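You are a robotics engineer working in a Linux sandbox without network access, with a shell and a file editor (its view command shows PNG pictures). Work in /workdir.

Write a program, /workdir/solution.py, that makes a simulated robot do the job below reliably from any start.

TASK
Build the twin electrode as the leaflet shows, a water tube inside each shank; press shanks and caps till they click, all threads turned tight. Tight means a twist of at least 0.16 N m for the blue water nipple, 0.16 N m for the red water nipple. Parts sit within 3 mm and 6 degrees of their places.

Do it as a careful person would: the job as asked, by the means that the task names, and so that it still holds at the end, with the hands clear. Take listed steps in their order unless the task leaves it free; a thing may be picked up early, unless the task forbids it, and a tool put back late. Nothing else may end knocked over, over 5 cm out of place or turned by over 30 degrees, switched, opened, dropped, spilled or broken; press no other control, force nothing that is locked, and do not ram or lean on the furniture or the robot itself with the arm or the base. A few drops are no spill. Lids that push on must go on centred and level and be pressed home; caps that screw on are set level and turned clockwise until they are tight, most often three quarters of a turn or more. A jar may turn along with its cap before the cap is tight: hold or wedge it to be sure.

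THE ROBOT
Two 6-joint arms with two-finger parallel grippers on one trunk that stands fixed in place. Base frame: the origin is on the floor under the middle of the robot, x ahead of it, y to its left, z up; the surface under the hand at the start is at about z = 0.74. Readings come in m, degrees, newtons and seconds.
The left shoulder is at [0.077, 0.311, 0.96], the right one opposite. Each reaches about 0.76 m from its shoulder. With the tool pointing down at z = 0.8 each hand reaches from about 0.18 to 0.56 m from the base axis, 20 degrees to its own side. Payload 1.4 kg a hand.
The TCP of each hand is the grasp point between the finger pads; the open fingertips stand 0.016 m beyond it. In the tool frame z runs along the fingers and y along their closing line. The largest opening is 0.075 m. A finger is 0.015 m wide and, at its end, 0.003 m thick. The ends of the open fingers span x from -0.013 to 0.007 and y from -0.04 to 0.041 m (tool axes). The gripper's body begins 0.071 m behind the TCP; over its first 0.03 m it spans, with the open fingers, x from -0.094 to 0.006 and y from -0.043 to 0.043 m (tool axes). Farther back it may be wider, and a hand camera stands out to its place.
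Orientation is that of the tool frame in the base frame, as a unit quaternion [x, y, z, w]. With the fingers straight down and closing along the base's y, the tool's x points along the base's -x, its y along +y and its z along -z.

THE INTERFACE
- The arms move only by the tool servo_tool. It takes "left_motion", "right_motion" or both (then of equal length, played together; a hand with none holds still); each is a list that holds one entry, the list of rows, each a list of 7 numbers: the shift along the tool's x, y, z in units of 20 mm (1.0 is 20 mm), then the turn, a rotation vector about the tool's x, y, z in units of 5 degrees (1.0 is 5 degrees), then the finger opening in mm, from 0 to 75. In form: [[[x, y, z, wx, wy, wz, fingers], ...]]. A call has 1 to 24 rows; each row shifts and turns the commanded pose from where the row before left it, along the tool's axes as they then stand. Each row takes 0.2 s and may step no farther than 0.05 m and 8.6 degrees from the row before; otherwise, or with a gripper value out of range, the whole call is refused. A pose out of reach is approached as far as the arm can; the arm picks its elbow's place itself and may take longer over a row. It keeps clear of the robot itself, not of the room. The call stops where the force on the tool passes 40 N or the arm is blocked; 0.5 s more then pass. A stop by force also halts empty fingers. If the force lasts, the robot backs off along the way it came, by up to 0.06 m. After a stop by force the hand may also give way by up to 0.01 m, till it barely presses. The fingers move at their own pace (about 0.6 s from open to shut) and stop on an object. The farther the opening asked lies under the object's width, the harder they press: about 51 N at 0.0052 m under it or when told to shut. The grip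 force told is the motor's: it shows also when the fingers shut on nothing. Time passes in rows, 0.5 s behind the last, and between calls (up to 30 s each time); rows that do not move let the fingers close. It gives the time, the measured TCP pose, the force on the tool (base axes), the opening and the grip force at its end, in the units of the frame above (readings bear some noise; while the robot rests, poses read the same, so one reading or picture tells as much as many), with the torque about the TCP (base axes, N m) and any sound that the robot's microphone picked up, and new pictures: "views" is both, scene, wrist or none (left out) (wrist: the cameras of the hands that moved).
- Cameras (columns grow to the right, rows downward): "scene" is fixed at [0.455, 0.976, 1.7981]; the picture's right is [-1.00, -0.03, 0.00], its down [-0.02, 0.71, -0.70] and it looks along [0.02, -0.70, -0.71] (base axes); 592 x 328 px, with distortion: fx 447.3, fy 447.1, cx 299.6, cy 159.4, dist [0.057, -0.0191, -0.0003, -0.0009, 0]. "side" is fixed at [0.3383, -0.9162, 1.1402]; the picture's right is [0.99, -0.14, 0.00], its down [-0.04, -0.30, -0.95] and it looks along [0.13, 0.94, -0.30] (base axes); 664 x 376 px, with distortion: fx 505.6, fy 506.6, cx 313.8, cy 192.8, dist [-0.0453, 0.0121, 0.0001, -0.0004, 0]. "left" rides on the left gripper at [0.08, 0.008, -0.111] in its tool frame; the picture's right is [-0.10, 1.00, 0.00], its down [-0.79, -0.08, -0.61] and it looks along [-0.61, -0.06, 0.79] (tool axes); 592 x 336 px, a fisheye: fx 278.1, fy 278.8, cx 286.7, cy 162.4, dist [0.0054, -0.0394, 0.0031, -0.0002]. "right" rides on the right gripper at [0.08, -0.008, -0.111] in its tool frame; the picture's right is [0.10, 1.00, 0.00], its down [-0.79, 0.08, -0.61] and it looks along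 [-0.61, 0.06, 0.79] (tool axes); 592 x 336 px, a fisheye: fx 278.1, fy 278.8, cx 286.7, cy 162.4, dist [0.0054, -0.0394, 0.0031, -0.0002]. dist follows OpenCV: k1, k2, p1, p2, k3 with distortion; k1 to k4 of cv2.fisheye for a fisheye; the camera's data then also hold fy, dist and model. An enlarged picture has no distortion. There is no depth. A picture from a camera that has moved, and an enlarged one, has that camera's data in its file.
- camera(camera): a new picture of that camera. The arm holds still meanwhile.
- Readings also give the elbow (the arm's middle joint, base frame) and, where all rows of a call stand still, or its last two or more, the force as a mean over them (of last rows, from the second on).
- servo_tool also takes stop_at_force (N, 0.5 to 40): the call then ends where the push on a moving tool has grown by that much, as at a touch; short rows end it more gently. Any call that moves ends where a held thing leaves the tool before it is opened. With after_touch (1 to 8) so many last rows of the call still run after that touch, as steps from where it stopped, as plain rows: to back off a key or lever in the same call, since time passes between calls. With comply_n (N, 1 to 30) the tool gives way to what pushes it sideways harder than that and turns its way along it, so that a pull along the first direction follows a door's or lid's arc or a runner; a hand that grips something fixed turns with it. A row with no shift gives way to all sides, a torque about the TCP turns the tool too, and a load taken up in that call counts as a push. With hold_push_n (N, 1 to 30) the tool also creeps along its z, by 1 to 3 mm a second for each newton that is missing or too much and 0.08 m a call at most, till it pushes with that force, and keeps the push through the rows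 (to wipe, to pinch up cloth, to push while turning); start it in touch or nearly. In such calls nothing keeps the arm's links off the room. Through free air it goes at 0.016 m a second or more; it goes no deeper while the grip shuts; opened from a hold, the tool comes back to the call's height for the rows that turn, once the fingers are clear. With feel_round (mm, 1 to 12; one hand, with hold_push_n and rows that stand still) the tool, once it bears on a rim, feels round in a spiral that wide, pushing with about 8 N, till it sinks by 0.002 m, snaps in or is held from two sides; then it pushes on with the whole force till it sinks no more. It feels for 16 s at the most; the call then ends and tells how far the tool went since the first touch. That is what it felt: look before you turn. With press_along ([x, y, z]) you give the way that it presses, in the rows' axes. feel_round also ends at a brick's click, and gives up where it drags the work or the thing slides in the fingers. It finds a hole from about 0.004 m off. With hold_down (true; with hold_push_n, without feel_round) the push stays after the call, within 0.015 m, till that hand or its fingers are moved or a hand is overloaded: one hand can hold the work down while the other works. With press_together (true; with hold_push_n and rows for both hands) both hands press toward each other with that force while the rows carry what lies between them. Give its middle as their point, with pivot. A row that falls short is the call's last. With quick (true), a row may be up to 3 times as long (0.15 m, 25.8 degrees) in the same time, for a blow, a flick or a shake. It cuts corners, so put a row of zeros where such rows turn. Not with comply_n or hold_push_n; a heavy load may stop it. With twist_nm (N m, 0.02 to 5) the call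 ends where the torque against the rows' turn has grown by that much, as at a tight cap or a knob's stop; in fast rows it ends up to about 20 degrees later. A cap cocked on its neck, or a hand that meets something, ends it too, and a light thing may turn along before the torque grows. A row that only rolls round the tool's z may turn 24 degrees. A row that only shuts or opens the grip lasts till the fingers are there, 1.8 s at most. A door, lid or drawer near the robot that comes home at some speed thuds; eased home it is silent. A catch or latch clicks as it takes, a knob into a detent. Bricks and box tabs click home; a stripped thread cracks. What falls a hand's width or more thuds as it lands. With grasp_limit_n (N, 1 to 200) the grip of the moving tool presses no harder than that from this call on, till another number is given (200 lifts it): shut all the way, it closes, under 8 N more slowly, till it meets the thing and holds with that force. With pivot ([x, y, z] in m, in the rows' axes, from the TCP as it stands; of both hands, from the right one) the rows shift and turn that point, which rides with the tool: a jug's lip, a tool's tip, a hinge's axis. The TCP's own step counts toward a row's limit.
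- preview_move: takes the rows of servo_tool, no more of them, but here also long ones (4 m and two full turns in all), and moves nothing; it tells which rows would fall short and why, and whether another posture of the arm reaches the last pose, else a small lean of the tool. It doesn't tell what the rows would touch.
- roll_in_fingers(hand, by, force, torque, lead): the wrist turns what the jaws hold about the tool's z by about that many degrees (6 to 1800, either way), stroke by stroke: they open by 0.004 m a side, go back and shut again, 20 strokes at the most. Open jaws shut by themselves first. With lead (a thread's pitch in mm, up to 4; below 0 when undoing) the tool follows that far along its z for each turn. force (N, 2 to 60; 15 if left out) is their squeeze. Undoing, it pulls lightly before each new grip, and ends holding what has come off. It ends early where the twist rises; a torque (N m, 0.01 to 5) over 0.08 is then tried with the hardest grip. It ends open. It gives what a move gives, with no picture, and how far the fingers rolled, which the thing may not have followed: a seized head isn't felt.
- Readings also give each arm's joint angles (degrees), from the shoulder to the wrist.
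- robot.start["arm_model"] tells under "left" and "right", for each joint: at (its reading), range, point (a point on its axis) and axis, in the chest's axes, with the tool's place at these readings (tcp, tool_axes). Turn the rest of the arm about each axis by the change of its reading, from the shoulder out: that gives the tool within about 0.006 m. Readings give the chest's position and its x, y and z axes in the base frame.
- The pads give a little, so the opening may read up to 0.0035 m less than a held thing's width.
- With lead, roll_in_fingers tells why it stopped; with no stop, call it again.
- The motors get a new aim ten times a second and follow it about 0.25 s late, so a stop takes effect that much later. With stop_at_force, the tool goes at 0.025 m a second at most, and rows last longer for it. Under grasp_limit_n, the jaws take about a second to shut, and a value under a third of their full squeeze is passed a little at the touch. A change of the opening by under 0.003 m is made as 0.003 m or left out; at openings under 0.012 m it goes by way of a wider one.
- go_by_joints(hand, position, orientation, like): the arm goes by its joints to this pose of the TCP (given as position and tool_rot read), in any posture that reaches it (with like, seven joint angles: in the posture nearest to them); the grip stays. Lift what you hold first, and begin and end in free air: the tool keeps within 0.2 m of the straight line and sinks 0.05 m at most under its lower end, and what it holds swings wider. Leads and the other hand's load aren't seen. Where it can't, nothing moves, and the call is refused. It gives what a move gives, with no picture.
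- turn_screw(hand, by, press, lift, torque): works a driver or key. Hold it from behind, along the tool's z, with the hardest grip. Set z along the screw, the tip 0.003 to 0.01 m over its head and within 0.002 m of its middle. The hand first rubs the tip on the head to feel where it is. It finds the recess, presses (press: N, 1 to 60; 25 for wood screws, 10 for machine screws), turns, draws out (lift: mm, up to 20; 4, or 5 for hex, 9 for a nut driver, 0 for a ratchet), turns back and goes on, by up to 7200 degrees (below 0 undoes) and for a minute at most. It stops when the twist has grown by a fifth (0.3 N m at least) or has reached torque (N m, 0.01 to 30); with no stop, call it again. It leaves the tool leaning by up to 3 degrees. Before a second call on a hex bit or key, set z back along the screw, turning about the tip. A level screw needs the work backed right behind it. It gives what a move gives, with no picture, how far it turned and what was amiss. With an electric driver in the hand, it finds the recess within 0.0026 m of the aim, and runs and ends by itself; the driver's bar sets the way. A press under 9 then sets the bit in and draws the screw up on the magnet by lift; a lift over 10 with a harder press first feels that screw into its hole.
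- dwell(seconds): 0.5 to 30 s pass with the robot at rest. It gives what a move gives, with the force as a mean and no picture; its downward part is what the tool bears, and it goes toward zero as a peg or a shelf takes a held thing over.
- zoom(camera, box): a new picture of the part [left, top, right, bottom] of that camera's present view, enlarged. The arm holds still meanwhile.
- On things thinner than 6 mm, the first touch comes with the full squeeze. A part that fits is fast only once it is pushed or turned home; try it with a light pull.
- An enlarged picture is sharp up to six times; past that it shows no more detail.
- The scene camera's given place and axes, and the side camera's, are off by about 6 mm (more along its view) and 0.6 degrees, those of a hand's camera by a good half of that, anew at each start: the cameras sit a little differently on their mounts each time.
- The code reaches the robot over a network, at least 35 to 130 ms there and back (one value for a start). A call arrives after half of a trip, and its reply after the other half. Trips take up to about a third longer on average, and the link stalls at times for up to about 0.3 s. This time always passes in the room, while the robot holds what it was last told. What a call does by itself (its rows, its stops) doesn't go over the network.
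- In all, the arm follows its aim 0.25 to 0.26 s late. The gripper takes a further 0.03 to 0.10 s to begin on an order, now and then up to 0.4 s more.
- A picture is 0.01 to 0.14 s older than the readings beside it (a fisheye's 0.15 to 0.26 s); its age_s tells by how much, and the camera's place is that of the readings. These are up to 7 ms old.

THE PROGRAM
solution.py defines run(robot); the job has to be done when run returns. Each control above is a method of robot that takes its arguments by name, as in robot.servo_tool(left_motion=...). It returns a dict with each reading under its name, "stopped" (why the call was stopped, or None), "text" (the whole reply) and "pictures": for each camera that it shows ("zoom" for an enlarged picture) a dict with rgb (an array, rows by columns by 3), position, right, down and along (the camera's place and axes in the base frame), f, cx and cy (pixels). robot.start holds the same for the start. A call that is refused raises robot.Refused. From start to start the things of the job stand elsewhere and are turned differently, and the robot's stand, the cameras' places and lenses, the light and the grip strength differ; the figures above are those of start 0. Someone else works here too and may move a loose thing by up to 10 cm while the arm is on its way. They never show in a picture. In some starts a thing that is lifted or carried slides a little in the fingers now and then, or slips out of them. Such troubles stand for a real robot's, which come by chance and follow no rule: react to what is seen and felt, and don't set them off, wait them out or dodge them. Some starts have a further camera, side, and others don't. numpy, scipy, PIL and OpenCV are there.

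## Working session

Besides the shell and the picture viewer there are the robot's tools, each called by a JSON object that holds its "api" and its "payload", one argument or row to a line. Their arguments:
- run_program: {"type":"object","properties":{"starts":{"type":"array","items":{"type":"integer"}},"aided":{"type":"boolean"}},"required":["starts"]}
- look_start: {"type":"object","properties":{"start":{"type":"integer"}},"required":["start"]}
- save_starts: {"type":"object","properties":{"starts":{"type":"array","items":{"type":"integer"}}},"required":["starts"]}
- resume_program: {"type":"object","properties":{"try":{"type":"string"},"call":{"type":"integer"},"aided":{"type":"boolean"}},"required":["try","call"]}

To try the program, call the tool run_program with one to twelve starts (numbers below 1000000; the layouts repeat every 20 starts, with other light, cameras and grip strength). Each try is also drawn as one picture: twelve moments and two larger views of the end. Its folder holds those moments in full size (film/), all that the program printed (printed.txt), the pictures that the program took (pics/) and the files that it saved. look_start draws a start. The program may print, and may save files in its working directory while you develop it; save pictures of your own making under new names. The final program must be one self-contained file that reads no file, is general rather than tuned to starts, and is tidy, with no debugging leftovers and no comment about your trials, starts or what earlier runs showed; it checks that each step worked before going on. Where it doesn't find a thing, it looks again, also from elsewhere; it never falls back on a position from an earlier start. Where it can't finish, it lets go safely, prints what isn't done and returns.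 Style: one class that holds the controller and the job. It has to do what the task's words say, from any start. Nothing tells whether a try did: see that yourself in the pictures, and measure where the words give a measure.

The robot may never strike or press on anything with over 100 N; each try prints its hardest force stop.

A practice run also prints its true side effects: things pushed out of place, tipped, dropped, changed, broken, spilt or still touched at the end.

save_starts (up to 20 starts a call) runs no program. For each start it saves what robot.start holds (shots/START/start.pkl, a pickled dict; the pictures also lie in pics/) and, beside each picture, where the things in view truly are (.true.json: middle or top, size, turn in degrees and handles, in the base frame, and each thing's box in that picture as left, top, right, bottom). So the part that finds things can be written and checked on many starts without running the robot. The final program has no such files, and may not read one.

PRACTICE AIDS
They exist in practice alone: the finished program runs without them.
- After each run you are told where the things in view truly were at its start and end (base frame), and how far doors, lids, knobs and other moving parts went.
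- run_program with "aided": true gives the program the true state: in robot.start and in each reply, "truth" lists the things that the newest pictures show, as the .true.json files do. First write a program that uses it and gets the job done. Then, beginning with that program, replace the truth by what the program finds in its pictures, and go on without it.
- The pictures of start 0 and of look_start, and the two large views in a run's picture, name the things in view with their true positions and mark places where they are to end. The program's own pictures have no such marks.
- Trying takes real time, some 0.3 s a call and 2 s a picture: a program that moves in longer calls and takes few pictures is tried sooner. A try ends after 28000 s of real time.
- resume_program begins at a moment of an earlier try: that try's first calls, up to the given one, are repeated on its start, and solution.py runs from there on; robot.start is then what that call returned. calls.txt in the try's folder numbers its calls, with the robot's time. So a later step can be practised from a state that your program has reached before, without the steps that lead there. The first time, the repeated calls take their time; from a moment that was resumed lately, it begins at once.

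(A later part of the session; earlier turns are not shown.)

```bash
cd /workdir; cat src/20_see.py src/25_calibrate.py
```

```text
    # ------------------------------------------------------------------ pictures

    @staticmethod
    def given_pose(picture):
        left, _, right = np.linalg.svd(np.array([picture['right'], picture['down'], picture['along']], float).T)
        given = pose(np.multiply(picture['position'], 1000) - TABLE)
        given[:3, :3] = left @ right
        return given

    def camera_pose(self, name, tool=None):
        """Where a camera truly is; for a hand's camera, with the tool at this pose or as it stands."""
        camera = self.cameras[name]
        if tool is None:
            tool = self.arms[name].pose if name in HANDS else pose()
        return tool @ camera.mount @ pose(camera.error[:3], camera.error[3:])

    def through_lens(self, name, points):
        """The pixels of a camera's plain picture for points in its frame."""
        lens = self.cameras[name].lens
        matrix = np.array([[lens['f'], 0, lens['cx']], [0, lens.get('fy', lens['f']), lens['cy']], [0, 0, 1.0]])
        project = cv2.fisheye.projectPoints if lens.get('model') == 'fisheye' else cv2.projectPoints
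        terms = np.array(lens.get('dist', np.zeros(4)), float)
        return project(np.array(points, float).reshape(-1, 1, 3), np.zeros(3), np.zeros(3), matrix, terms)[0][:, 0]

    def look(self, name, target, radius):
        """An enlarged picture of the ball with this radius round a target."""
        point = apply(inverse(self.camera_pose(name)), target)
        point[2] = max(point[2], 0.3 * np.linalg.norm(point))
        lens = self.cameras[name].lens
        size = np.array(lens['rgb'].shape[1::-1])
        half = max(lens['f'] * radius / np.linalg.norm(point), 50 if name in HANDS else size[1] / 12)
        half = min(half, size[1] / 2) * (np.ones(2) if name in HANDS else size / size[1])
        middle = np.clip(self.through_lens(name, point)[0], half, size - half)
        reply = self.robot.zoom(camera=name, box=[int(edge) for edge in (*(middle - half), *(middle + half))])
        return self.view_of(name, self.listen(reply)['pictures']['zoom'])

    def view_of(self, name, picture):
        """A picture with its camera's best known pose and with the hands as they stand in it."""
        angles = None
        if name in HANDS:
            angles = self.angles_for(self.arms[name], self.given_pose(picture) @ inverse(self.cameras[name].mount))
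        tools = {hand: pose(arm.bias) @ self.tool_at(arm, angles + arm.offsets) if hand == name else arm.pose
                 for hand, arm in self.arms.items()}
        lab = cv2.cvtColor(picture['rgb'].astype(np.float32) / 255, cv2.COLOR_RGB2Lab) * np.float32([0.8, 1, 1])
        return Record(camera=name, rgb=picture['rgb'], lab=cv2.GaussianBlur(lab, (0, 0), 0.8), f=picture['f'],
                      centre=np.array([picture['cx'], picture['cy']]), angles=angles,
                      pose=self.camera_pose(name, tools.get(name)),
                      hands=[Record(shape=self.hand_shape(self.arms[hand].width), pose=tools[hand]) for hand in HANDS],
                      balls=np.vstack([self.arm_balls(arm, arm.angles)[:6] for arm in self.arms.values()]))

    @staticmethod
    def pixels(view, points):
        """Where points of the world lie in a view."""
        seen = apply(inverse(view.pose), points)
        return seen[..., :2] / np.maximum(seen[..., 2:], 1.0) * view.f + view.centre

    @staticmethod
    def on_level(view, pixels, height):
        """The points at a height that some pixels of a view show."""
        flat = (np.asarray(pixels, float) - view.centre) / view.f
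        rays = np.concatenate([flat, np.ones_like(flat[..., :1])], axis=-1) @ view.pose[:3, :3].T
        return view.pose[:3, 3] + rays * (height - view.pose[2, 3]) / np.minimum(rays[..., 2:], -1e-3)

    @staticmethod
    def behind(eye, points, thing, margin):
        """Which points a thing, grown by a margin, hides from an eye."""
        back, shape = inverse(thing.pose), thing.shape
        eye, points = apply(back, eye), apply(back, points)
        near = np.linalg.norm(np.cross(unit(points - eye), shape.centre - eye), axis=1) < shape.radius + margin + 1
        hidden = np.zeros(len(points), bool)
        if near.any():
            height = points[near] @ shape.planes[:, :3].T + shape.planes[:, 3] - margin
            rise = (eye - points[near]) @ shape.planes[:, :3].T
            crossing = -height / np.where(np.abs(rise) < 1e-9, 1e-9, rise)
            enters = np.maximum.reduceat(np.where(rise < 0, crossing, 0), shape.starts, axis=1)
            leaves = np.minimum.reduceat(np.where(rise < 0, 1, crossing), shape.starts, axis=1)
            hidden[near] = ((np.maximum(enters, 0) < leaves) & (leaves < 1)).any(axis=1)
        return hidden

    def in_sight(self, eye, points, hands, balls, things):
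        """Which points an eye sees past the hands, the arms and some things."""
        rays = points - eye
        along = np.clip((balls[:, :3] - eye) @ rays.T / (rays ** 2).sum(1), 0, 1)
        seen = (np.linalg.norm(eye + along[..., None] * rays - balls[:, None, :3], axis=2) > balls[:, 3:]).all(axis=0)
        for hand in hands:
            seen &= ~self.behind(eye, points, hand, 0.8)
        for thing in things:
            seen &= ~self.behind(eye, points, thing, -0.3)
        return seen

    def edges(self, view, thing):
        """The points of a thing's edges that a view shows, with their pixels and the normals there."""
        shape, eye = thing.shape, view.pose[:3, 3]
        facing = (shape.normals * (apply(inverse(thing.pose), eye) - shape.points)[:, None]).sum(2) > 0
        index = np.flatnonzero(shape.sharp & ((facing[:, 0] != facing[:, 1]) | shape.crease & facing.any(axis=1)))
        points = apply(thing.pose, shape.points[index])
        pixels = self.pixels(view, points)
        keep = ((pixels > 3) & (pixels < np.array(view.lab.shape[1::-1]) - 4)).all(axis=1)
        if keep.any():
            hands, others = ([item for item in items if item is not thing] for items in (view.hands, self.things()))
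            keep[keep] = self.in_sight(eye, points[keep], hands, view.balls, [thing] + others)
        index, points, pixels = index[keep], points[keep], pixels[keep]
        along = unit(self.pixels(view, points + 0.1 * shape.tangents[index] @ thing.pose[:3, :3].T) - pixels)
        return shape.points[index], pixels, along[:, ::-1] * (-1, 1)

    @staticmethod
    def search(view, pixels, normals, reach, turns, scales=(1,)):
        """Shifts and turns an outline to where the picture has most edges of the same directions."""
        step = 4 if reach > 30 else 2
        small = cv2.resize(view.lab, None, fx=1 / step, fy=1 / step, interpolation=cv2.INTER_AREA)
        dx, dy = (cv2.Sobel(small, cv2.CV_32F, *order) / 8 for order in ((1, 0), (0, 1)))
        xx, yy, xy = (dx * dx).sum(2), (dy * dy).sum(2), (dx * dy).sum(2)
        strength, direction = 1 - 3 / (np.sqrt(xx + yy) + 3), 0.5 * np.arctan2(2 * xy, xx - yy)
        span = int(reach / step)
        maps = [np.pad(cv2.GaussianBlur(strength * np.cos(direction - k * np.pi / 12) ** 8, (0, 0), 1.0), 2 * span + 1,
                       constant_values=0.1) for k in range(12)]
        middle, best, found = pixels.mean(0), -1, pixels
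        for turn, scale in itertools.product(turns, scales):
            moved = (pixels - middle) @ pose(turn=(0, 0, turn))[:2, :2].T * scale + middle
            bins = np.round((np.arctan2(normals[:, 1], normals[:, 0]) + turn * RAD) * 12 / np.pi).astype(int) % 12
            cells = np.clip(np.round((moved + 0.5) / step - 0.5), -span, np.add(small.shape[1::-1], span - 1))
            score = sum(maps[k][y:y + 2 * span + 1, x:x + 2 * span + 1]
                        for k, (x, y) in zip(bins, cells.astype(int) + span + 1))
            if score.max() > best:
                best = score.max()
                found = moved + step * (np.array(np.unravel_index(score.argmax(), score.shape))[::-1] - span)
        return found

    @staticmethod
    def match(view, pixels, normals, reach):
        """For each pixel the best edge within reach along its normal, and how clear that edge is (0 to 1)."""
        step = 0.5 if reach < 8 else 1.0
        offsets = np.arange(-reach - 1, reach + 1.01, step)
        line = pixels[:, None] + offsets[:, None] * normals[:, None]
        profile = sum(cv2.remap(view.lab, (line + side * normals[:, None, ::-1] * (1, -1)).astype(np.float32), None,
                                cv2.INTER_LINEAR, borderMode=cv2.BORDER_REPLICATE) for side in (-1.5, 0, 1.5)) / 3
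        slope = np.linalg.norm(profile[:, 2:] - profile[:, :-2], axis=2) / (2 * step)
        before, peak, after, offsets = slope[:, :-2], slope[:, 1:-1], slope[:, 2:], offsets[2:-2]
        merit = ((peak >= before) & (peak > after)) * peak / (peak + 3) * np.exp(-0.5 * (offsets / reach) ** 2)
        at = np.arange(len(pixels)), merit.argmax(1)
        curve = np.minimum(before[at] - 2 * peak[at] + after[at], -1e-6)
        shift = offsets[at[1]] + step * np.clip(0.5 * (before[at] - after[at]) / curve, -1, 1)
        return pixels + shift[:, None] * normals, (merit[at] > 0) * np.clip((peak[at] - 0.6) / 2.5, 0, 1)

    def adjust(self, loose, links):
        """Moves views and things, each held back by its spread, so that points come to lie on their pixel lines."""
        column = {id(item): slice(6 * k, 6 * k + 6) for k, item in enumerate(loose)}
        spread = np.concatenate([item.spread for item in loose])
        for _ in range(4):
            matrix, pull = np.diag(spread ** -2.0), np.concatenate([item.moved for item in loose]) / spread ** 2
            for view, thing, points, normals, targets, weights, scale in links:
                relative = inverse(view.pose) @ thing.pose
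                seen = apply(relative, points)
                flat = seen[:, :2] / seen[:, 2:]
                miss = ((flat * view.f + view.centre - targets) * normals).sum(1)
                slope = view.f / seen[:, 2:] * np.c_[normals, -(normals * flat).sum(1)]
                rows = np.zeros((len(points), len(spread)))
                if id(view) in column:
                    rows[:, column[id(view)]] = -np.c_[slope, np.cross(seen, slope) * RAD]
                if id(thing) in column:
                    local = slope @ relative[:3, :3]
                    rows[:, column[id(thing)]] = np.c_[local, np.cross(points - thing.shape.centre, local) * RAD]
                trust = weights / (scale * (1 + (miss / scale) ** 2)) ** 2
                matrix += rows.T @ (rows * trust[:, None])
                pull += rows.T @ (trust * miss)
            change = np.linalg.solve(matrix, pull)
            for item in loose:
                item.moved = item.moved - change[column[id(item)]]
                pivot = item.shape.centre if hasattr(item, 'shape') else np.zeros(3)
                item.pose = item.guess @ about(pivot, item.moved[:3], item.moved[3:])

    @staticmethod
    def loosen(item, shift, turn):
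        """Lets a view or a thing move from its present pose, by about so much along and about its own axes."""
        item.guess, item.moved = item.pose, np.zeros(6)
        item.spread = np.r_[np.ones(3) * shift, np.ones(3) * turn]
        return item

    def snap(self, loose, views, thing, reach, turns, scales=(1,)):
        """Brings a thing's outline roughly onto its picture in each view; reach is in mm."""
        links = []
        for view in views:
            points, pixels, normals = self.edges(view, thing)
            if len(points) >= 8:
                every = slice(None, None, 1 + len(points) // 200)
                points, pixels, normals = points[every], pixels[every], normals[every]
                span = reach * view.f / np.linalg.norm(apply(thing.pose, points.mean(0)) - view.pose[:3, 3])
                found = self.search(view, pixels, normals, min(span, 140), turns, scales)
                links += [(view, thing, points, np.tile(axis, (len(points), 1)), found, 8, 40) for axis in np.eye(2)]
        self.adjust(loose, links)

    def refine(self, loose, views, things, reaches=(10, 6, 4, 3, 2)):
        """Fits the things' edges to the pictures. Returns, by view and thing, the share of edge points that fit."""
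        shares = np.zeros((len(views), len(things)))
        for reach in reaches:
            links = []
            for at in np.ndindex(shares.shape):
                view, thing = views[at[0]], things[at[1]]
                points, pixels, normals = self.edges(view, thing)
                if len(points):
                    slop = 0.3 * view.f / np.linalg.norm(apply(thing.pose, points.mean(0)) - view.pose[:3, 3])
                    targets, weights = self.match(view, pixels, normals, reach + slop)
                    links.append((view, thing, points, normals, targets, weights, (reach + slop) / 2 + 0.3))
                    fits = np.abs(((targets - pixels) * normals).sum(1)) < 0.8 + slop
                    shares[at] = weights[fits].sum() / max(len(points), 12)
            self.adjust(loose, links)
        return shares

    def best_fit(self, loose, views, things, reach):
        """Fits things from where they are and after rough searches for the first. Returns the best fit's shares."""
        start, options = [(item.moved, item.pose) for item in loose], []
        for wide in (0, 1, 2.5):
            for item, state in zip(loose, start):
                item.moved, item.pose = state
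            if wide:
                self.snap(loose[:1], views, things[0], reach * wide, np.arange(-2, 3) * 4 * wide)
            shares = self.refine(loose, views, things, (14, 10, 6, 4, 3, 2))[:, 0]
            merit = shares.mean() - 0.015 * np.linalg.norm(loose[0].moved[:3])
            options.append((merit, shares, [(item.moved, item.pose) for item in loose]))
            if merit > 0.85 - 0.2 * wide:
                break
        _, shares, states = max(options, key=lambda option: option[0])
        for item, state in zip(loose, states):
            item.moved, item.pose = state
        return shares
    # ------------------------------------------------------------------ the holder as a yardstick

    def viewpoint(self, arm, target, heading, dip, distance, off_axis=22):
        """The tool pose whose camera sees a target from a distance, looking along heading and dip (0 is down)."""
        tool = leaning((0, 0, 0), heading, dip - off_axis)
        eye = target - leaning((0, 0, 0), heading, dip)[:3, 2] * distance
        return pose(eye - self.camera_pose(arm.name, tool)[:3, 3]) @ tool

    def outward(self, arm, place):
        """The heading from an arm's shoulder to a place."""
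        return bearing(np.subtract(place, SHOULDERS[arm.name]))

    def find_holder(self):
        """Finds the holder with a fixed camera or else, looking round, with a hand's camera."""
        if any(self.spot_holder(name) for name in self.cameras if name not in HANDS):
            return
        for heading, arm in itertools.product((-25, 15, -55, 45), self.arms.values()):
            side = 1 if arm.name == 'left' else -1
            self.travel(arm, pose(SHOULDERS[arm.name], (0, 0, side * heading)) @ leaning((290, 0, 70), 0, 25))
            self.grip(arm, 75)
            if self.spot_holder(arm.name):
                return
        raise RuntimeError('the holder is not found')

    def spot_holder(self, name):
        """Looks for the orange block in the whole view of a camera. Returns whether it is there."""
        view = self.look(name, apply(self.camera_pose(name), (0, 0, 100)), 1000)
        grid = np.stack(np.meshgrid(np.arange(100, 900, 4), np.arange(-700, 800, 4), 46), axis=-1)[:, :, 0]
        plan = cv2.remap(view.lab, self.pixels(view, grid).astype(np.float32), None, cv2.INTER_LINEAR)
        orange = ((plan[..., 1] > 12) & (plan[..., 2] > 10)).astype(np.float32)
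        x, y = np.mgrid[-160:161:4, -160:161:4][::-1]
        best, found = 0, None
        for yaw in range(-90, 90, 4):
            across = np.abs(x * math.cos(yaw * RAD) + y * math.sin(yaw * RAD))
            along = np.abs(y * math.cos(yaw * RAD) - x * math.sin(yaw * RAD))
            inner, outer = (across < 30) & (along < 115), (across < 55) & (along < 140)
            score = cv2.filter2D(orange, -1, np.float32(inner / inner.sum() - (outer & ~inner) / (outer & ~inner).sum()))
            if score.max() > best:
                best, found = score.max(), pose(grid.reshape(-1, 3)[score.argmax()] * (1, 1, 0), (0, 0, yaw))
        if best < 0.4:
            return False
        self.holder.pose = found @ pose(turn=(0, 0, 180 * (found[:2, 0] @ found[:2, 3] < 0)))
        view = self.look(name, apply(found, (0, 0, 30)), 150)
        loose = [self.loosen(self.holder, (15, 15, 0.01), (0.01, 0.01, 5)), self.loosen(view, 3, 0.1 + 2 * (name in HANDS))]
        self.snap(loose, [view], self.holder, 30, (-6, -3, 0, 3, 6))
        if self.refine(loose, [view], [self.holder], (12, 8, 5, 3, 2))[0, 0] < 0.4:
            self.holder.pose = None
        return self.holder.pose is not None

    def find_leaflet(self, view):
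        """Finds the leaflet, which leans behind the holder, by its border against the green table."""
        green = cv2.GaussianBlur(np.float32(self.bare(self.colours(view.rgb))), (0, 0), 0.7)
        lower = [(0, y, 0, 1, 0) for y in range(-200, 201, 20)]
        sides = [(0.58 * z, 212 * side, z, 0, -side) for z in range(10, 160, 10) for side in (-1, 1)]
        border = np.array(lower + sides)
        inward = border[:, 3:] @ np.array([(5, 0, 8.6), (0, 10, 0)])
        shifts = np.array(list(itertools.product(range(70, 320, 6), range(-250, 251, 8), [0])))[:, None]
        best, found = 0.3, None
        for yaw in range(-21, 22, 3):
            outside, inside = (cv2.remap(green, np.float32(self.pixels(view, apply(self.holder.pose, points + shifts))), None,
                                         cv2.INTER_LINEAR) for points in
                               apply(pose(turn=(0, 0, yaw)), [border[:, :3] - inward, border[:, :3] + inward]))
            score = (outside - inside).mean(axis=1)
            if score.max() > best:
                best, found = score.max(), self.holder.pose @ pose(shifts[score.argmax(), 0], (0, 0, yaw))
        self.leaflet.pose = found
        if found is not None:
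            self.refine([self.loosen(self.leaflet, (8, 8, 0.01), (0.01, 0.01, 3))], [view], [self.leaflet], (5, 3, 2))

    def sight_holder(self, name, reach):
        """Takes a picture of the holder and learns from it where the camera truly is. Returns whether that worked."""
        view = self.look(name, apply(self.holder.pose, (0, 0, 30)), 150)
        guess, best, found = view.pose, 0, None
        for scale in (1, 0.95, 1.05):
            view.pose = guess
            loose = [self.loosen(view, 10, 3)]
            self.snap(loose, [view], self.holder, reach, (-6, -3, 0, 3, 6), (scale,))
            self.snap(loose, [view], self.holder, 10, (-1, 0, 1), (0.98, 1, 1.02))
            share = self.refine(loose, [view], [self.holder], (16, 12, 8, 5, 3, 2))[0, 0]
            if share > best:
                best, found = share, view.pose
            if best > 0.75:
                break
        if best < 0.5:
            return False
        self.sightings.append(Record(camera=name, angles=view.angles, relative=inverse(self.holder.pose) @ found))
        if name in HANDS:
            view.pose = guess
            self.sight_fingers(view)
        self.calibrate()
        return True

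    def sight_fingers(self, view):
        """Learns from the outline of the open fingers where the TCP lies before the hand's camera."""
        hand, guess = view.hands[HANDS.index(view.camera)], view.pose
        for scale in (1, 0.97, 1.03, 0.94, 1.06):
            view.pose = guess
            loose = [self.loosen(view, 4, 0.3)]
            self.snap(loose, [view], hand, 9, (0,), (scale - 0.01, scale + 0.01))
            if len(self.edges(view, hand)[0]) > 90 and self.refine(loose, [view], [hand])[0, 0] > 0.7:
                self.cameras[view.camera].tcps.append(apply(inverse(view.pose), hand.pose[:3, 3]))
                return

    def calibrate(self):
        """Finds the holder's pose, the joints' offsets and the cameras' errors that explain all sightings."""
        arms, cameras = list(self.arms.values()), [self.cameras[name] for name in HANDS]
        spread = np.r_[[100, 100, 30], [1.0, 1.0, 1.5, 2.5, 2.5, 2.5] * 2, [3, 3, 3, 0.35, 0.35, 0.35] * 2]
        centre = self.holder.pose

        def misses(values):
            self.holder.pose = centre @ pose((*values[:2], 0), (0, 0, values[2]))
            result = [values / spread]
            for arm, camera, offsets, error in zip(arms, cameras, *values[3:].reshape(2, 2, 6)):
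                arm.offsets, camera.error = offsets.copy(), error.copy()
                if camera.tcps:
                    tcp = inverse(self.camera_pose(arm.name, pose()))[:3, 3]
                    result.append((tcp - np.median(camera.tcps, axis=0)) / 0.4)
                for sighting in [sighting for sighting in self.sightings if sighting.camera == arm.name]:
                    eye = self.camera_pose(arm.name, self.tool_at(arm, sighting.angles + arm.offsets))
                    miss = inverse(self.holder.pose) @ eye @ inverse(sighting.relative)
                    near = np.r_[miss[:3, 3] / 1.0, turn_of(miss) / 0.3]
                    result.append(near / (1 + (near @ near) / 16) ** 0.25)
            return np.concatenate(result)

        values = np.r_[0, 0, 0, np.ravel([arm.offsets for arm in arms]), np.ravel([camera.error for camera in cameras])]
        misses(least_squares(misses, values, x_scale=spread, ftol=1e-4, max_nfev=15).x)
        for sighting in self.sightings:
            if sighting.camera not in HANDS:
                self.cameras[sighting.camera].mount = self.holder.pose @ sighting.relative
        for arm in arms:
            arm.angles = self.angles_for(arm, arm.reading) + arm.offsets
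            arm.pose = self.tool_at(arm, arm.angles)

    def calibrate_arm(self, arm):
        """Looks at the holder from several sides, to learn how the arm's readings differ from the truth."""
        good = 0
        for turn, dip in ((0, 50), (35, 40), (25, 72), (-25, 70), (-35, 40), (0, 25), (15, 55), (-15, 55), (0, 62)):
            target = apply(self.holder.pose, (0, 0, 30))
            for less, distance in itertools.product((1, 0.6, 0.3), (300, 340, 390, 450, 520, 600)):
                tool = self.viewpoint(arm, target, self.outward(arm, target) + turn * less, dip, distance)
                if (tool[2, 3] > 150 and self.slack(arm, tool) > 2 and self.camera_pose(arm.name, tool)[2, 3] > 165
                        and self.clearance(self.obstacles(arm), tool, 75, arm=arm) > 35):
                    self.travel(arm, tool)
                    self.grip(arm, 75)
                    good += self.sight_holder(arm.name, 25 if good > 1 else 70)
                    break
            if good >= 6 and self.cameras[arm.name].tcps:
                break
        if good < 3:
            raise RuntimeError(f'the {arm.name} camera does not make out the holder')
        self.rest(arm)
```

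```bash
cd /workdir; cat src/30_find.py; cat dev/debug.py dev/tail_run.py dev/tail_x.py dev/build.py dev/ed.py dev/n.sh
```

```text
    # ------------------------------------------------------------------ finding the loose things

    @staticmethod
    def colours(rgb):
        """For each colour of the job, how well each pixel fits it. The green table sets the white balance."""
        logs = np.log(cv2.GaussianBlur(rgb.astype(np.float32), (0, 0), 0.7) + 8)
        green = (logs[..., 1] > logs[..., 0] + 0.15) & (logs[..., 1] > logs[..., 2] + 0.03)
        logs -= np.median(logs[green], axis=0) if green.mean() > 0.03 else np.float32([4.65, 4.99, 4.79])
        tones = np.dstack([logs[..., 0] - logs[..., 1], logs[..., 2] - logs[..., 1], logs[..., 1]])
        return {name: sum(np.exp(-0.5 * (((tones - np.float32(mean)) / np.float32(spread)) ** 2).sum(2))
                          / np.float32(16 * np.prod(spread) * len(shades)) for mean, spread in shades)
                for name, shades in SHADES.items()}

    @staticmethod
    def bare(fits):
        """The pixels that show the bare table."""
        return fits['table'] > 0.5 * sum(fit for name, fit in fits.items() if name != 'table') + 0.01

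    def paint(self, view, shape, place, canvas, corner=(0, 0)):
        """Fills what a shape covers in a view, each piece with its number from 1 on."""
        pieces = [apply(place, corners) for _, corners in shape.pieces]
        depths = [apply(inverse(view.pose), corners)[:, 2] for corners in pieces]
        for index in np.argsort([-depth.mean() for depth in depths]):
            points = pieces[index]
            if depths[index].min() < 15:
                points = apply(place, shape.points[shape.piece == index])
                points = points[apply(inverse(view.pose), points)[:, 2] > 15]
            if len(points):
                outline = cv2.convexHull(np.int32((self.pixels(view, points) - corner) * 4))
                cv2.fillConvexPoly(canvas, outline, int(index) + 1, shift=2)
        return canvas

    def evidence(self, view):
        """A reduced copy of a view, with maps of how much each pixel speaks for each colour of a loose thing."""
        height, width = view.rgb.shape[:2]
        middle = self.on_level(view, (width / 2, height / 2), 0)
        grain = min(np.linalg.norm(middle - view.pose[:3, 3]), 1500) / view.f
        scale = min(1.0, grain / 0.7)
        rgb = cv2.resize(view.rgb, None, fx=scale, fy=scale, interpolation=cv2.INTER_AREA)
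        small = Record(pose=view.pose, f=view.f * scale, centre=(view.centre + 0.5) * scale - 0.5, grain=grain / scale)
        fits = self.colours(rgb)
        veiled, fixed = np.zeros((2, *rgb.shape[:2]), np.uint8)
        for hand in view.hands:
            self.paint(small, hand.shape, hand.pose, veiled)
        for ball in view.balls:
            depth = apply(inverse(view.pose), ball[:3])[2]
            if depth > 2 * ball[3]:
                cv2.circle(veiled, np.int32(self.pixels(small, ball[:3])), int(ball[3] * small.f / depth), 1, -1)
        for thing in self.things():
            if getattr(thing, 'state', None) != 'loose':
                self.paint(small, thing.shape, thing.pose, fixed)
        small.veiled, small.fixed = (cv2.dilate(mask, np.ones((5, 5))) > 0 for mask in (veiled, fixed))
        small.table, small.maps = self.bare(fits), {}
        for name, fit in fits.items():
            rival = fits['table'] + 0.15 * np.max([other for key, other in fits.items() if key != name], axis=0)
            weight = np.clip(np.log((fit + 0.02) / (rival + 0.02)), -1.5, 2.0)
            small.maps[name] = np.float32(np.where(small.veiled, 0, np.where(small.fixed, -0.1, weight)))
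        return small

    @staticmethod
    def resting_pose(part, place, heading, tilt):
        """A part's pose on the table with its middle over a place, its axis swung by tilt toward heading."""
        turn = pose(turn=(0, 0, heading)) @ pose(turn=(0, tilt, 0))
        lowest = min(apply(turn, corners)[:, 2].min() for _, corners in part.shape.pieces)
        return pose((*(place - apply(turn, part.shape.centre))[:2], -lowest)) @ turn

    def try_pose(self, small, part, place, slide):
        """Slides a part's picture by up to slide pixels to where the colours speak for it most."""
        outline = self.pixels(small, apply(place, part.shape.skin))
        corner = np.floor(outline.min(0)).astype(int) - 1
        size = np.ceil(outline.max(0)).astype(int) + 2 - corner
        if size.max() > 600:
            return Record(part=part, pose=place, score=0.0)
        labels = self.paint(small, part.shape, place, np.zeros(size[::-1], np.uint8), corner)
        names = [colour for colour, _ in part.shape.pieces]
        shift = np.float32([[1, 0, slide[0] - corner[0]], [0, 1, slide[1] - corner[1]]])
        score = sum(cv2.matchTemplate(cv2.warpAffine(small.maps[name], shift, size + 2 * slide, flags=cv2.INTER_NEAREST),
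                                      np.float32([0] + [n == name for n in names])[labels], cv2.TM_CCORR)
                    for name in sorted(set(names)))
        step = np.array(np.unravel_index(score.argmax(), score.shape))[::-1] - slide
        middle = apply(place, part.shape.centre)
        moved = self.on_level(small, self.pixels(small, middle) + step, middle[2]) - middle
        return Record(part=part, pose=pose(moved) @ place, score=float(score.max()))

    def candidates(self, small, part, known):
        """The best pose of a part at each patch of its colour; known keeps what was worked out before."""
        patches = cv2.morphologyEx(np.uint8(small.maps[part.colour] > 0.7), cv2.MORPH_OPEN, np.ones((3, 3)))
        patches = cv2.morphologyEx(patches, cv2.MORPH_CLOSE, np.ones((3, 3)))
        for left, top, width, height, area in cv2.connectedComponentsWithStats(patches)[2][1:]:
            key = part.model, part.tilts, left, top, width, height, area
            if key not in known:
                known[key] = Record(score=0.0)
                place = self.on_level(small, (left + width / 2, top + height / 2), part.width / 2)
                pixel = np.linalg.norm(place - small.pose[:3, 3]) / small.f
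                around = np.s_[max(0, top - 10):top + height + 10, max(0, left - 10):left + width + 10]
                if (0.08 < area * pixel ** 2 / part.area < 8 and small.table[around].mean() > 0.08
                        and min(np.linalg.norm(place - shoulder) for shoulder in SHOULDERS.values()) < 850):
                    slide = np.int32(np.maximum((width, height), part.shape.radius / pixel) * 0.55)
                    step = min(15, round(400 / part.shape.radius))
                    for tilt in part.tilts:
                        for heading in range(0, 360 if tilt % 180 else 180 if part.kind == 'block' else 1, step):
                            option = self.try_pose(small, part, self.resting_pose(part, place, heading, tilt), slide)
                            option.score *= 1 if tilt == part.tilts[0] else 0.88
                            known[key] = max(known[key], option, key=lambda option: option.score)
                    for _ in range(3 * (part.shape.radius > 30 and known[key].score > 0)):
                        centre = apply(known[key].pose, part.shape.centre)
                        known[key] = max((self.try_pose(small, part, about(centre, turn=(0, 0, turn)) @ known[key].pose,
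                                                        slide // 3) for turn in (-4, 0, 4)), key=lambda option: option.score)
            yield known[key]

    def detect(self, small):
        """The loose things in a view: always the one that explains most of what is still unexplained."""
        models = {(part.model, part.tilts): part for part in self.blocks + self.parts
                  if part.state == 'loose' and part.tilts}
        found, known = [], {}
        for _ in range(20):
            options = [option for part in models.values() for option in self.candidates(small, part, known)]
            best = max(options, key=lambda option: option.score, default=None)
            if best is None or best.score * small.grain ** 2 < 60:
                break
            covered = self.judge(small, best)
            best.score = 0.0
            if best.plausible:
                found.append(best)
                small.fixed |= covered
                for weights in small.maps.values():
                    weights[covered] = -0.1
        return [item for item in found if item.quality > 0.3]

    def judge(self, small, option):
        """Rates a pose by how well it is filled, set off from the table and in full view; returns what it covers."""
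        margin = 30
        size = np.add(small.table.shape, 2 * margin)
        labels = self.paint(small, option.part.shape, option.pose, np.zeros(size, np.uint8), (-margin, -margin))
        distance = cv2.distanceTransform(np.uint8(labels == 0), cv2.DIST_L2, 3) * small.grain
        open_view, table, fixed = (np.pad(mask, margin) for mask in (~small.veiled, small.table, small.fixed))
        body, rim = labels > 0, (distance > 2.5) & (distance < 7)
        shown = (body & open_view & ~fixed).sum()
        filled = option.score / max(shown, 1)
        apart = (rim & table).sum() / max((rim & open_view & ~fixed).sum(), 1)
        whole = open_view[distance < 3].mean() > (0.8 if option.part.kind == 'block' else 0.97)
        option.plausible = filled > 0.6 and apart > 0.55
        option.quality = option.plausible * whole * min(filled, 1.5) * (shown / body.sum()) ** 2
        return (distance < 2.5)[margin:-margin, margin:-margin]
import pickle, time, traceback, os
np.set_printoptions(precision=1, suppress=True, linewidth=200)
def r1(x,n=1): return np.round(np.asarray(x,float),n).tolist()
def extra(rep): return [l for l in rep['text'].split('\n') if not l.startswith(('stops so far','left_','right_','chest','time','left joints','right joints'))]
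class Spy:
    def __init__(s,robot,dbg): s._r=robot; s._d=dbg; s.start=robot.start; s.Refused=robot.Refused; s.n=0
    def __getattr__(s,name):
        f=getattr(s._r,name)
        def call(**k):
            r=f(**k); s.n+=1; d=s._d
            if r.get('truth'): d.take_truth(r['truth'])
            d.calls.append((s.n,name,k,{a:b for a,b in r.items() if a not in('pictures','truth')}))
            if name!='zoom' and extra(r): d.note('  <',' | '.join(extra(r))[:200])
            return r
        return call
class Debug(TwinElectrode):
    def __init__(s,robot,saved=None):
        s.calls=[]; s.metas=[]; s.true={}; s.notes=[]; s.t0=time.time(); s.c0=time.process_time(); s.marks={}
        if saved:
            s.robot=Spy(robot,s); z=pickle.load(open(f'/workdir/runs/{saved[0]}/mark_{saved[1]}.pkl','rb')); s.robot.n=z.pop('n'); s.__dict__.update(z); s.hand_shapes={}
            s.holder.shape=s.holder_shape(); return
        super().__init__(Spy(robot,s))
        s.take_truth(robot.start.get('truth',[]))
    def mark(s,label):
        for c in s.cameras.values(): c.lens={**c.lens,'rgb':np.zeros((*c.lens['rgb'].shape[:2],0))}
        z={k:v for k,v in s.__dict__.items() if k not in('robot','calls','metas','notes','t0','c0','marks','hand_shapes','survey')}; z['n']=s.robot.n
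        s.reply={k:v for k,v in s.reply.items() if k!='pictures'}; z['reply']=s.reply
        pickle.dump(z,open(f'mark_{s.robot.n}.pkl','wb'))
    def take_truth(s,things):
        if isinstance(things,dict): things=things.get('things',[])
        for t in things:
            c=np.array(t['centre'])*1000-TABLE; L=t['size'][2]*1000
            T=pose(c,(0,0,t['yaw']))@pose(turn=(0,t.get('tilt',0),0))@pose((0,0,-L/2)); name=t['name']
            if name in('spatter sleeve','welding cap'):
                name="shank's "+name.replace('spatter ',''); ks=[k for k in s.true if k.endswith(name)]; d=[np.linalg.norm(s.true[k].c-c) for k in ks]
                if len(ks)<2 and (not ks or d[0]>20): name=('long ','short ')[len(ks)]+name
                else:
                    held=[a.load.name for a in s.arms.values() if a.load and a.load.name in ks] if hasattr(s,'arms') else []
                    name=ks[int(np.argmin(d))] if min(d)<20 or not held else held[0]
            s.true[name]=Record(pose=T,c=c,raw=t,n=s.robot.n if hasattr(s,'robot') else 0)
    def say(s,*a): print('[%d t%.0f]'%(s.robot.n,s.reply['time']),*a,flush=True); s.note(*a)
    def note(s,*a): s.notes.append('[%d t%.0f] '%(s.robot.n,s.reply['time'])+' '.join(str(x) for x in a))
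    def view_of(s,name,picture):
        v=super().view_of(name,picture); v.n=s.robot.n
        v.meta=dict(n=v.n,camera=name,f=v.f,centre=v.centre,pose=v.pose,angles=v.angles,given=s.given_pose(picture),tag=getattr(s,'tag',''),
            hands=[(s.arms[h].width,k.pose) for h,k in zip(HANDS,v.hands)],balls=v.balls,holder=s.holder.pose,
            parts={p.name:(p.state,p.pose) for p in s.parts},blocks=[b.pose for b in s.blocks],leaflet=s.leaflet.pose,true={k:(t.pose,t.n) for k,t in s.true.items()})
        s.metas.append(v.meta); return v
    def refine(s,loose,views,things,*a,**k):
        r=super().refine(loose,views,things,*a,**k)
        for v in views:
            if hasattr(v,'meta') and things[0].pose is not None: v.meta['fit']=(v.pose,{t.name:t.pose for t in things if hasattr(t,'name')})
        return r
    def frame(s):
        """truth -> robot frame, from the holder"""
        return getattr(s,'truth_frame',np.eye(4))
    def use_truth(s):
        ks=[k for k in s.true if k.endswith('block')]
        for b,k in zip(s.blocks,ks): b.pose=s.frame()@pose(s.true[k].c*(1,1,0),(0,0,s.true[k].raw['yaw']))
        for p in s.parts:
            if p.name in s.true and p.state=='loose': p.pose=s.frame()@s.true[p.name].pose
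    def where(s,p,T=None):
        """a part's place over its hole"""
        T=inverse(s.upright(p,0))@(p.pose if T is None else T); return '%s lean %s'%(r1(T[:3,3]),r1(T[:2,2]/RAD))
    def truly(s,p):
        t=s.true[p.name]; c=apply(inverse(s.upright(p,0))@s.frame(),t.c)-(0,0,p.length/2); return 'true %s tilt %s'%(r1(c,0),t.raw.get('tilt',0))
    def state(s):
        return dict(holder=s.holder.pose,offsets={h:a.offsets for h,a in s.arms.items()},errors={n:c.error for n,c in s.cameras.items()},mounts={n:c.mount for n,c in s.cameras.items()},
                    sightings=s.sightings,parts={p.name:(p.state,p.pose) for p in s.parts},blocks=[b.pose for b in s.blocks])
    def dump(s):
        pickle.dump(dict(calls=s.calls,metas=s.metas,state=s.state(),true={k:t.pose for k,t in s.true.items()}),open('log.pkl','wb')); open('notes.txt','w').write('\n'.join(s.notes)+'\n')
        print('real %.0f s, cpu %.0f s, sim %.0f s, calls %d, pics %d'%(time.time()-s.t0,time.process_time()-s.c0,s.reply['time'],s.robot.n,len(s.metas)))
SAVED=None
def run(robot):
    d=Test(robot,SAVED)
    try: d.main()
    except Exception: print(traceback.format_exc()[-700:]); d.note(traceback.format_exc())
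    d.dump()
_print=print
class Verbose(Debug):
    def search_fingers(s,a,p,v):
        s.note('  SEARCH'); super().search_fingers(a,p,v)
    def shove(s,p,u):
        s.note('  SHOVE',u.arm.name,r1(u.total),r1(u.way,0),r1(apply(u.tool,(0,0,16))),r1(u.tool[:3,2],2)); s.taking=True
        try: super().shove(p,u)
        finally: s.taking=False
    def measure(s,p,cams,*k):
        w=s.where(p); ok=super().measure(p,cams,*k); b=s.base_of(p); a=s.arms.get(cams[0].camera); sh=s.last_shares
        s.note('  m',w[:w.index('lean')],'->',s.where(p),'base '+s.where(b) if b and b.kind=='tube' else '',r1(sh*100,0),s.truly(p) if p.name in s.true and s.true[p.name].n>=s.robot.n-1 else '','b',r1(a.bias,0) if a else ''); return ok
    def best_fit(s,*a):
        s.last_shares=super().best_fit(*a); return s.last_shares
    def watching(s,*a):
        r=super().watching(*a); s.last_watch=r.cost; return r
    def regrip(s,p):
        a,c=super().regrip(p); s.note('  regrip',a.name,'width',r1(a.width),'watcher',r1(s.last_watch),c); return a,c
    def travel(s,a,T):
        super().travel(a,T); e=inverse(a.aim)@a.reading
        if np.linalg.norm(e[:3,3])>12 or np.linalg.norm(turn_of(e))>2.5: s.note('  AIM OFF',a.name,r1(e[:3,3]),r1(turn_of(e)))
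    def refresh(s):
        for p,q in zip(s.parts,s.part_list()):
            for k,v in q.__dict__.items():
                if k not in ('pose','state','support','name','hole','tilts','fallen','moves') or not hasattr(p,k): setattr(p,k,v)
    def close_on(s,a,p,f):
        super().close_on(a,p,f); s.note('  closed',a.name,'width',r1(a.width),'in hand',r1(p.in_hand[:3,3]),r1(p.in_hand[:3,2],2))
    def take(s,p,h):
        s.taking=True
        try: super().take(p,h)
        finally: s.taking=False
    def fit_resting(s,p,v,r):
        sh=super().fit_resting(p,v,r)
        if getattr(s,'taking',0): s.note('  last look',r1(sh,2),r1(p.moved))
        return sh
    def identify(s,p,v):
        r=super().identify(p,v); s.note('  identify',v[0].camera,r1(r,2),r1(apply(p.pose,p.shape.centre),0),r1(p.pose[:3,2],2)); return r
    def plan(s,p):
        h=super().plan(p); s.note('  plan',*((h.arm.name,'tilt',r1(h.tilt,0),'open',h.opening,'total',r1(h.total),'direct' if h.direct else 'ROUGH') if h.total<math.inf else ('NONE',))); return h
    def setting(s,a,p,ih,watched=False):
        r=super().setting(a,p,ih,watched)
        if watched and r.cost<math.inf: s.note('  setting',r1(r.cost),'watcher',r1(r.watcher.cost))
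        return r
    def press(s,a,p,f):
        r=super().press(a,p,f); s.note('  press',f,s.sound,'tilt',r1(math.acos(-a.pose[2,2])/RAD,0)); return r
    def stroke(s,a,p,t,f,*k):
        r=super().stroke(a,p,t,f,*k); s.note('  stroke',len(t),f,r1(r,2)); return r
    def survey(s):
        super().survey(); s.note('SURVEY',len(s.sightings),[len(s.cameras[h].tcps) for h in HANDS],'leaflet',s.leaflet.pose is not None,r1([t.support for t in s.blocks+s.parts]))
        G=[(s.true[p.name].c,apply(p.pose,p.shape.centre)) for p in s.parts if p.name in s.true and p.pose is not None and p.kind not in('sleeve','cap')]
        if len(G)>2:
            G=np.array(G); x=least_squares(lambda x:(apply(pose((x[0],x[1],0),(0,0,x[2])),G[:,0])-G[:,1])[:,:2].ravel(),np.zeros(3),loss='cauchy').x; s.truth_frame=pose((x[0],x[1],0),(0,0,x[2]))
    def advance(s,p):
        s.note('STEP',p.name,p.state); s.mark(p.name+' '+p.state); super().advance(p)
    def recover(s,p,again):
        s.note('RECOVER',p.name,p.state,again); super().recover(p,again); s.note('  recovered',p.state)
    def mount(s,p):
        if p.state!='home': super().mount(p)
    def build(s):
        global print
        print=lambda *a,**k:(_print('[%d]'%s.robot.n,*a,**k),s.note('PRINT',*a))
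        try: super().build()
        finally: print=_print
class Test(Verbose):
    def main(s):
        if SAVED: s.resume()
        else: s.build()
    def resume(s):
        s.refresh(); s.survey=lambda:None; s.build()
class Test(Verbose):
    def main(s):
        s.survey()
        for p in [s.parts[k] for k in (6,7,10,11)]:
            if p.pose is None: s.say('none',p.name); continue
            c=apply(p.pose,p.shape.centre); r=min(np.linalg.norm((c-q)[:2]) for q in SHOULDERS.values())
            if r>690 or s.plan(p).total==math.inf:
                for k in range(7):
                    try: s.advance(p)
                    except RuntimeError as e: s.say('ERR',e); s.recover(p,False)
                    s.say(p.name,p.state,p.moves,r1(s.true[p.name].c,0))
                    if p.state=='held' or p.moves: break
        s.withdraw()
"""python3 dev/build.py [tail]  -> solution.py (with a dev tail) or the final text"""
import sys,glob
def text(tail=None):
    s=''.join(open(f).read() for f in sorted(glob.glob('/workdir/src/*.py')))
    if tail: s+='\n\n'+open('/workdir/dev/debug.py').read()+'\n\n'+open(f'/workdir/dev/tail_{tail}.py').read()
    return s
if __name__=='__main__':
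    s=text(sys.argv[1] if len(sys.argv)>1 else None); compile(s,'solution.py','exec'); open('/workdir/solution.py','w').write(s); print(len(s.splitlines()),'lines')
import re
def sub(f,a,b):
    f='/workdir/'+f; s=open(f).read(); assert s.count(a)==1,(f,a[:60],s.count(a)); open(f,'w').write(s.replace(a,b))
def method(f,name,new):
    """replace a whole method (with its decorator)"""
    f='/workdir/'+f; s=open(f).read(); m=re.search(r'(    @staticmethod\n)?    def %s\(.*?(?=\n    (def |@|# ---)|\Z)'%name,s,re.S); assert m,name
    open(f,'w').write(s[:m.start()]+(new.strip('\n')+'\n' if new.strip() else '')+s[m.end()+(0 if new.strip() else 1):]+('\n' if m.end()==len(s) else ''))
#!/bin/bash
# n.sh RUN [from] [to] : notes, without the screwing's measurements
awk -v a=${2:-0} -v b=${3:-99999} '{n=substr($1,2)+0; if(n>=a&&n<=b) print}' /workdir/runs/$1/notes.txt | grep -v "< stops so far: [0-9]*\(, the hardest at [0-9]* N\)\?$" | sed -E 's/\.0([],])/\1/g; s/, /,/g; s/ +/ /g; s/ base \[[^]]*\] lean \[[^]]*\]//' | cut -c1-${W:-150}
```

```bash
cd /workdir; grep -h -A4 "ROUGH" runs/024_start*/notes.txt | grep -E "ROUGH|closed" | cut -c1-140 | head -40; W=150 dev/n.sh 025_start14 90 200 | head -70
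```

```text
[239 t425]   plan right tilt 1.0 open 44 total 4.2 ROUGH
[247 t445]   closed right width 24.4 in hand [18.3, -0.0, 0.7] [-0.84, 0.0, 0.55]
[96 t142]   plan left tilt 0.0 open 44 total 2.3 ROUGH
[102 t157]   closed left width 24.8 in hand [20.2, -0.0, 4.2] [-0.95, 0.0, 0.32]
[93 t145]   plan left tilt 24.0 open 56 total 4.3 ROUGH
[99 t163]   closed left width 27.5 in hand [17.6, 0.0, 4.5] [-0.93, -0.0, 0.37]
[764 t1398]   plan left tilt 0.0 open 34 total 3.6 ROUGH
[779 t1420]   plan left tilt 12.0 open 46 total 4.6 ROUGH
[785 t1435]   closed left width 15.1 in hand [9.6, -0.0, 6.6] [-0.81, 0.0, 0.59]
[911 t1641]   plan right tilt 1.0 open 38 total 13.1 ROUGH
[924 t1663]   plan left tilt 26.0 open 50 total 11.3 ROUGH
[96 t148]   plan left tilt 0.0 open 37 total 3.9 ROUGH
[102 t164]   closed left width 24.1 in hand [11.4, 0.0, -3.7] [-0.49, -0.0, 0.87]
[705 t1310]   plan right tilt 2.0 open 38 total 12.4 ROUGH
[97 t154]   plan left tilt 0.0 open 44 total 2.3 ROUGH
[103 t170]   closed left width 24.1 in hand [19.1, 0.0, 5.3] [-0.93, -0.0, 0.36]
[889 t1647]   plan right tilt 0.0 open 34 total 3.5 ROUGH
[896 t1663]   closed right width 14.9 in hand [6.9, -0.0, 8.8] [-0.84, 0.0, 0.54]
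[585 t1098]   plan left tilt 35.0 open 65 total 10.8 ROUGH
[594 t1119]   closed left width 19.4 in hand [-53.7, -0.0, 79.3] [0.67, 0.0, -0.75]
[877 t1626]   plan right tilt 12.0 open 46 total 4.5 ROUGH
[885 t1646]   closed right width 15.1 in hand [6.1, -0.0, 4.8] [-0.74, 0.0, 0.67]
[93 t130] SURVEY 14 [5,5] leaflet True [5.2,2.2,2.6,1.1,1.3,1.4,1,0.2,0.8,0.5,2.2,2.1,1,1.4]
[93 t130] plan left tilt 70.0 open 38 total 5.1 direct
[93 t130] STEP short shank loose
[96 t134] identify right [0.76,0.45] [778,-193,12] [-0.99,0.15,-0.06]
[96 t134] plan NONE
[96 t134] SHOVE right -8.8 [-27,-46,0] [764.3,-165.3,21.6] [0.79,0.17,-0.59]
[99 t139] last look [0.73] [0.4,0.2,-1.3,-0.4,0.2,0.2]
[108 t158] short shank loose 0 [763,-239,12]
[108 t158] STEP short shank loose
[111 t162] identify right [0.8,0.45] [777,-202,12] [-0.94,-0.33,-0.05]
[111 t162] plan NONE
[111 t162] SHOVE right -9.7 [-27,-46,0] [770.3,-179.6,21.6] [0.79,0.17,-0.59]
[114 t167] last look [0.71] [0.2,-0.4,-3.2,-0.6,0.2,1.1]
[123 t186] short shank loose 0 [763,-244,12]
[123 t186] STEP short shank loose
[126 t190] identify right [0.81,0.49] [778,-208,12] [-0.77,-0.63,-0.05]
[126 t190] plan NONE
[126 t190] SHOVE right -6.3 [-46,26,0] [780.5,-239.6,26.2] [0.83,0.18,-0.53]
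[129 t195] last look [0.75] [0.4,0.6,-2.3,-1,0.1,0.8]
[138 t214] short shank loose 0 [760,-239,12]
[138 t214] STEP short shank loose
[141 t218] identify right [0.72,0.43] [774,-202,12] [-0.97,-0.22,-0.05]
[141 t218] plan NONE
[141 t218] SHOVE right -10.6 [-27,-46,0] [764.7,-178.9,21.6] [0.79,0.17,-0.59]
[144 t224] last look [0.73] [0.1,0.5,-3.2,-0.7,0.2,0.3]
[153 t242] short shank loose 0 [761,-244,12]
[153 t242] STEP short shank loose
[156 t246] identify right [0.8,0.45] [776,-208,12] [-0.79,-0.61,-0.05]
[156 t246] plan NONE
[156 t246] SHOVE right -6.9 [-51,14,0] [783.9,-233.2,29.2] [0.77,0.34,-0.53]
[159 t251] last look [0.78] [-0.1,2.9,-2,-1,0.4,0.9]
[167 t268] short shank loose 0 [757,-242,12]
[167 t268] STEP short shank loose
[170 t272] identify right [0.77,0.45] [771,-203,12] [-0.94,-0.33,-0.05]
[170 t272] plan right tilt 22.0 open 50 total 13.1 ROUGH
[173 t275] last look [0.77] [-0.3,3.1,-2.2,0.6,0.3,0.2]
[178 t284] < stopped in row 1 (right hand): the held thing left the tool; the commanded pose is now the measured one
[178 t287] ERR the right arm was stopped: stopped in row 1 (right hand): the held thing left the tool; the commanded pose is now the measured one
[178 t287] RECOVER short shank loose False
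[181 t291] recovered loose
[181 t291] short shank loose 0 [767,-250,12]
[181 t291] STEP short shank loose
[185 t295] identify right [0.78,0.37] [783,-210,12] [-1,0.06,-0.06]
[185 t295] plan NONE
[185 t295] SHOVE right -8.8 [-27,-46,0] [769.6,-184.5,21.6] [0.79,0.17,-0.59]
[188 t301] last look [0.74] [0.2,0.8,-2.2,-0.6,0.2,-0.2]
[197 t319] short shank loose 0 [769,-257,12]
[197 t319] plan left tilt -50.0 open 34 total 7.6 direct
[197 t319] plan right tilt 80.0 open 34 total 5.9 direct
```

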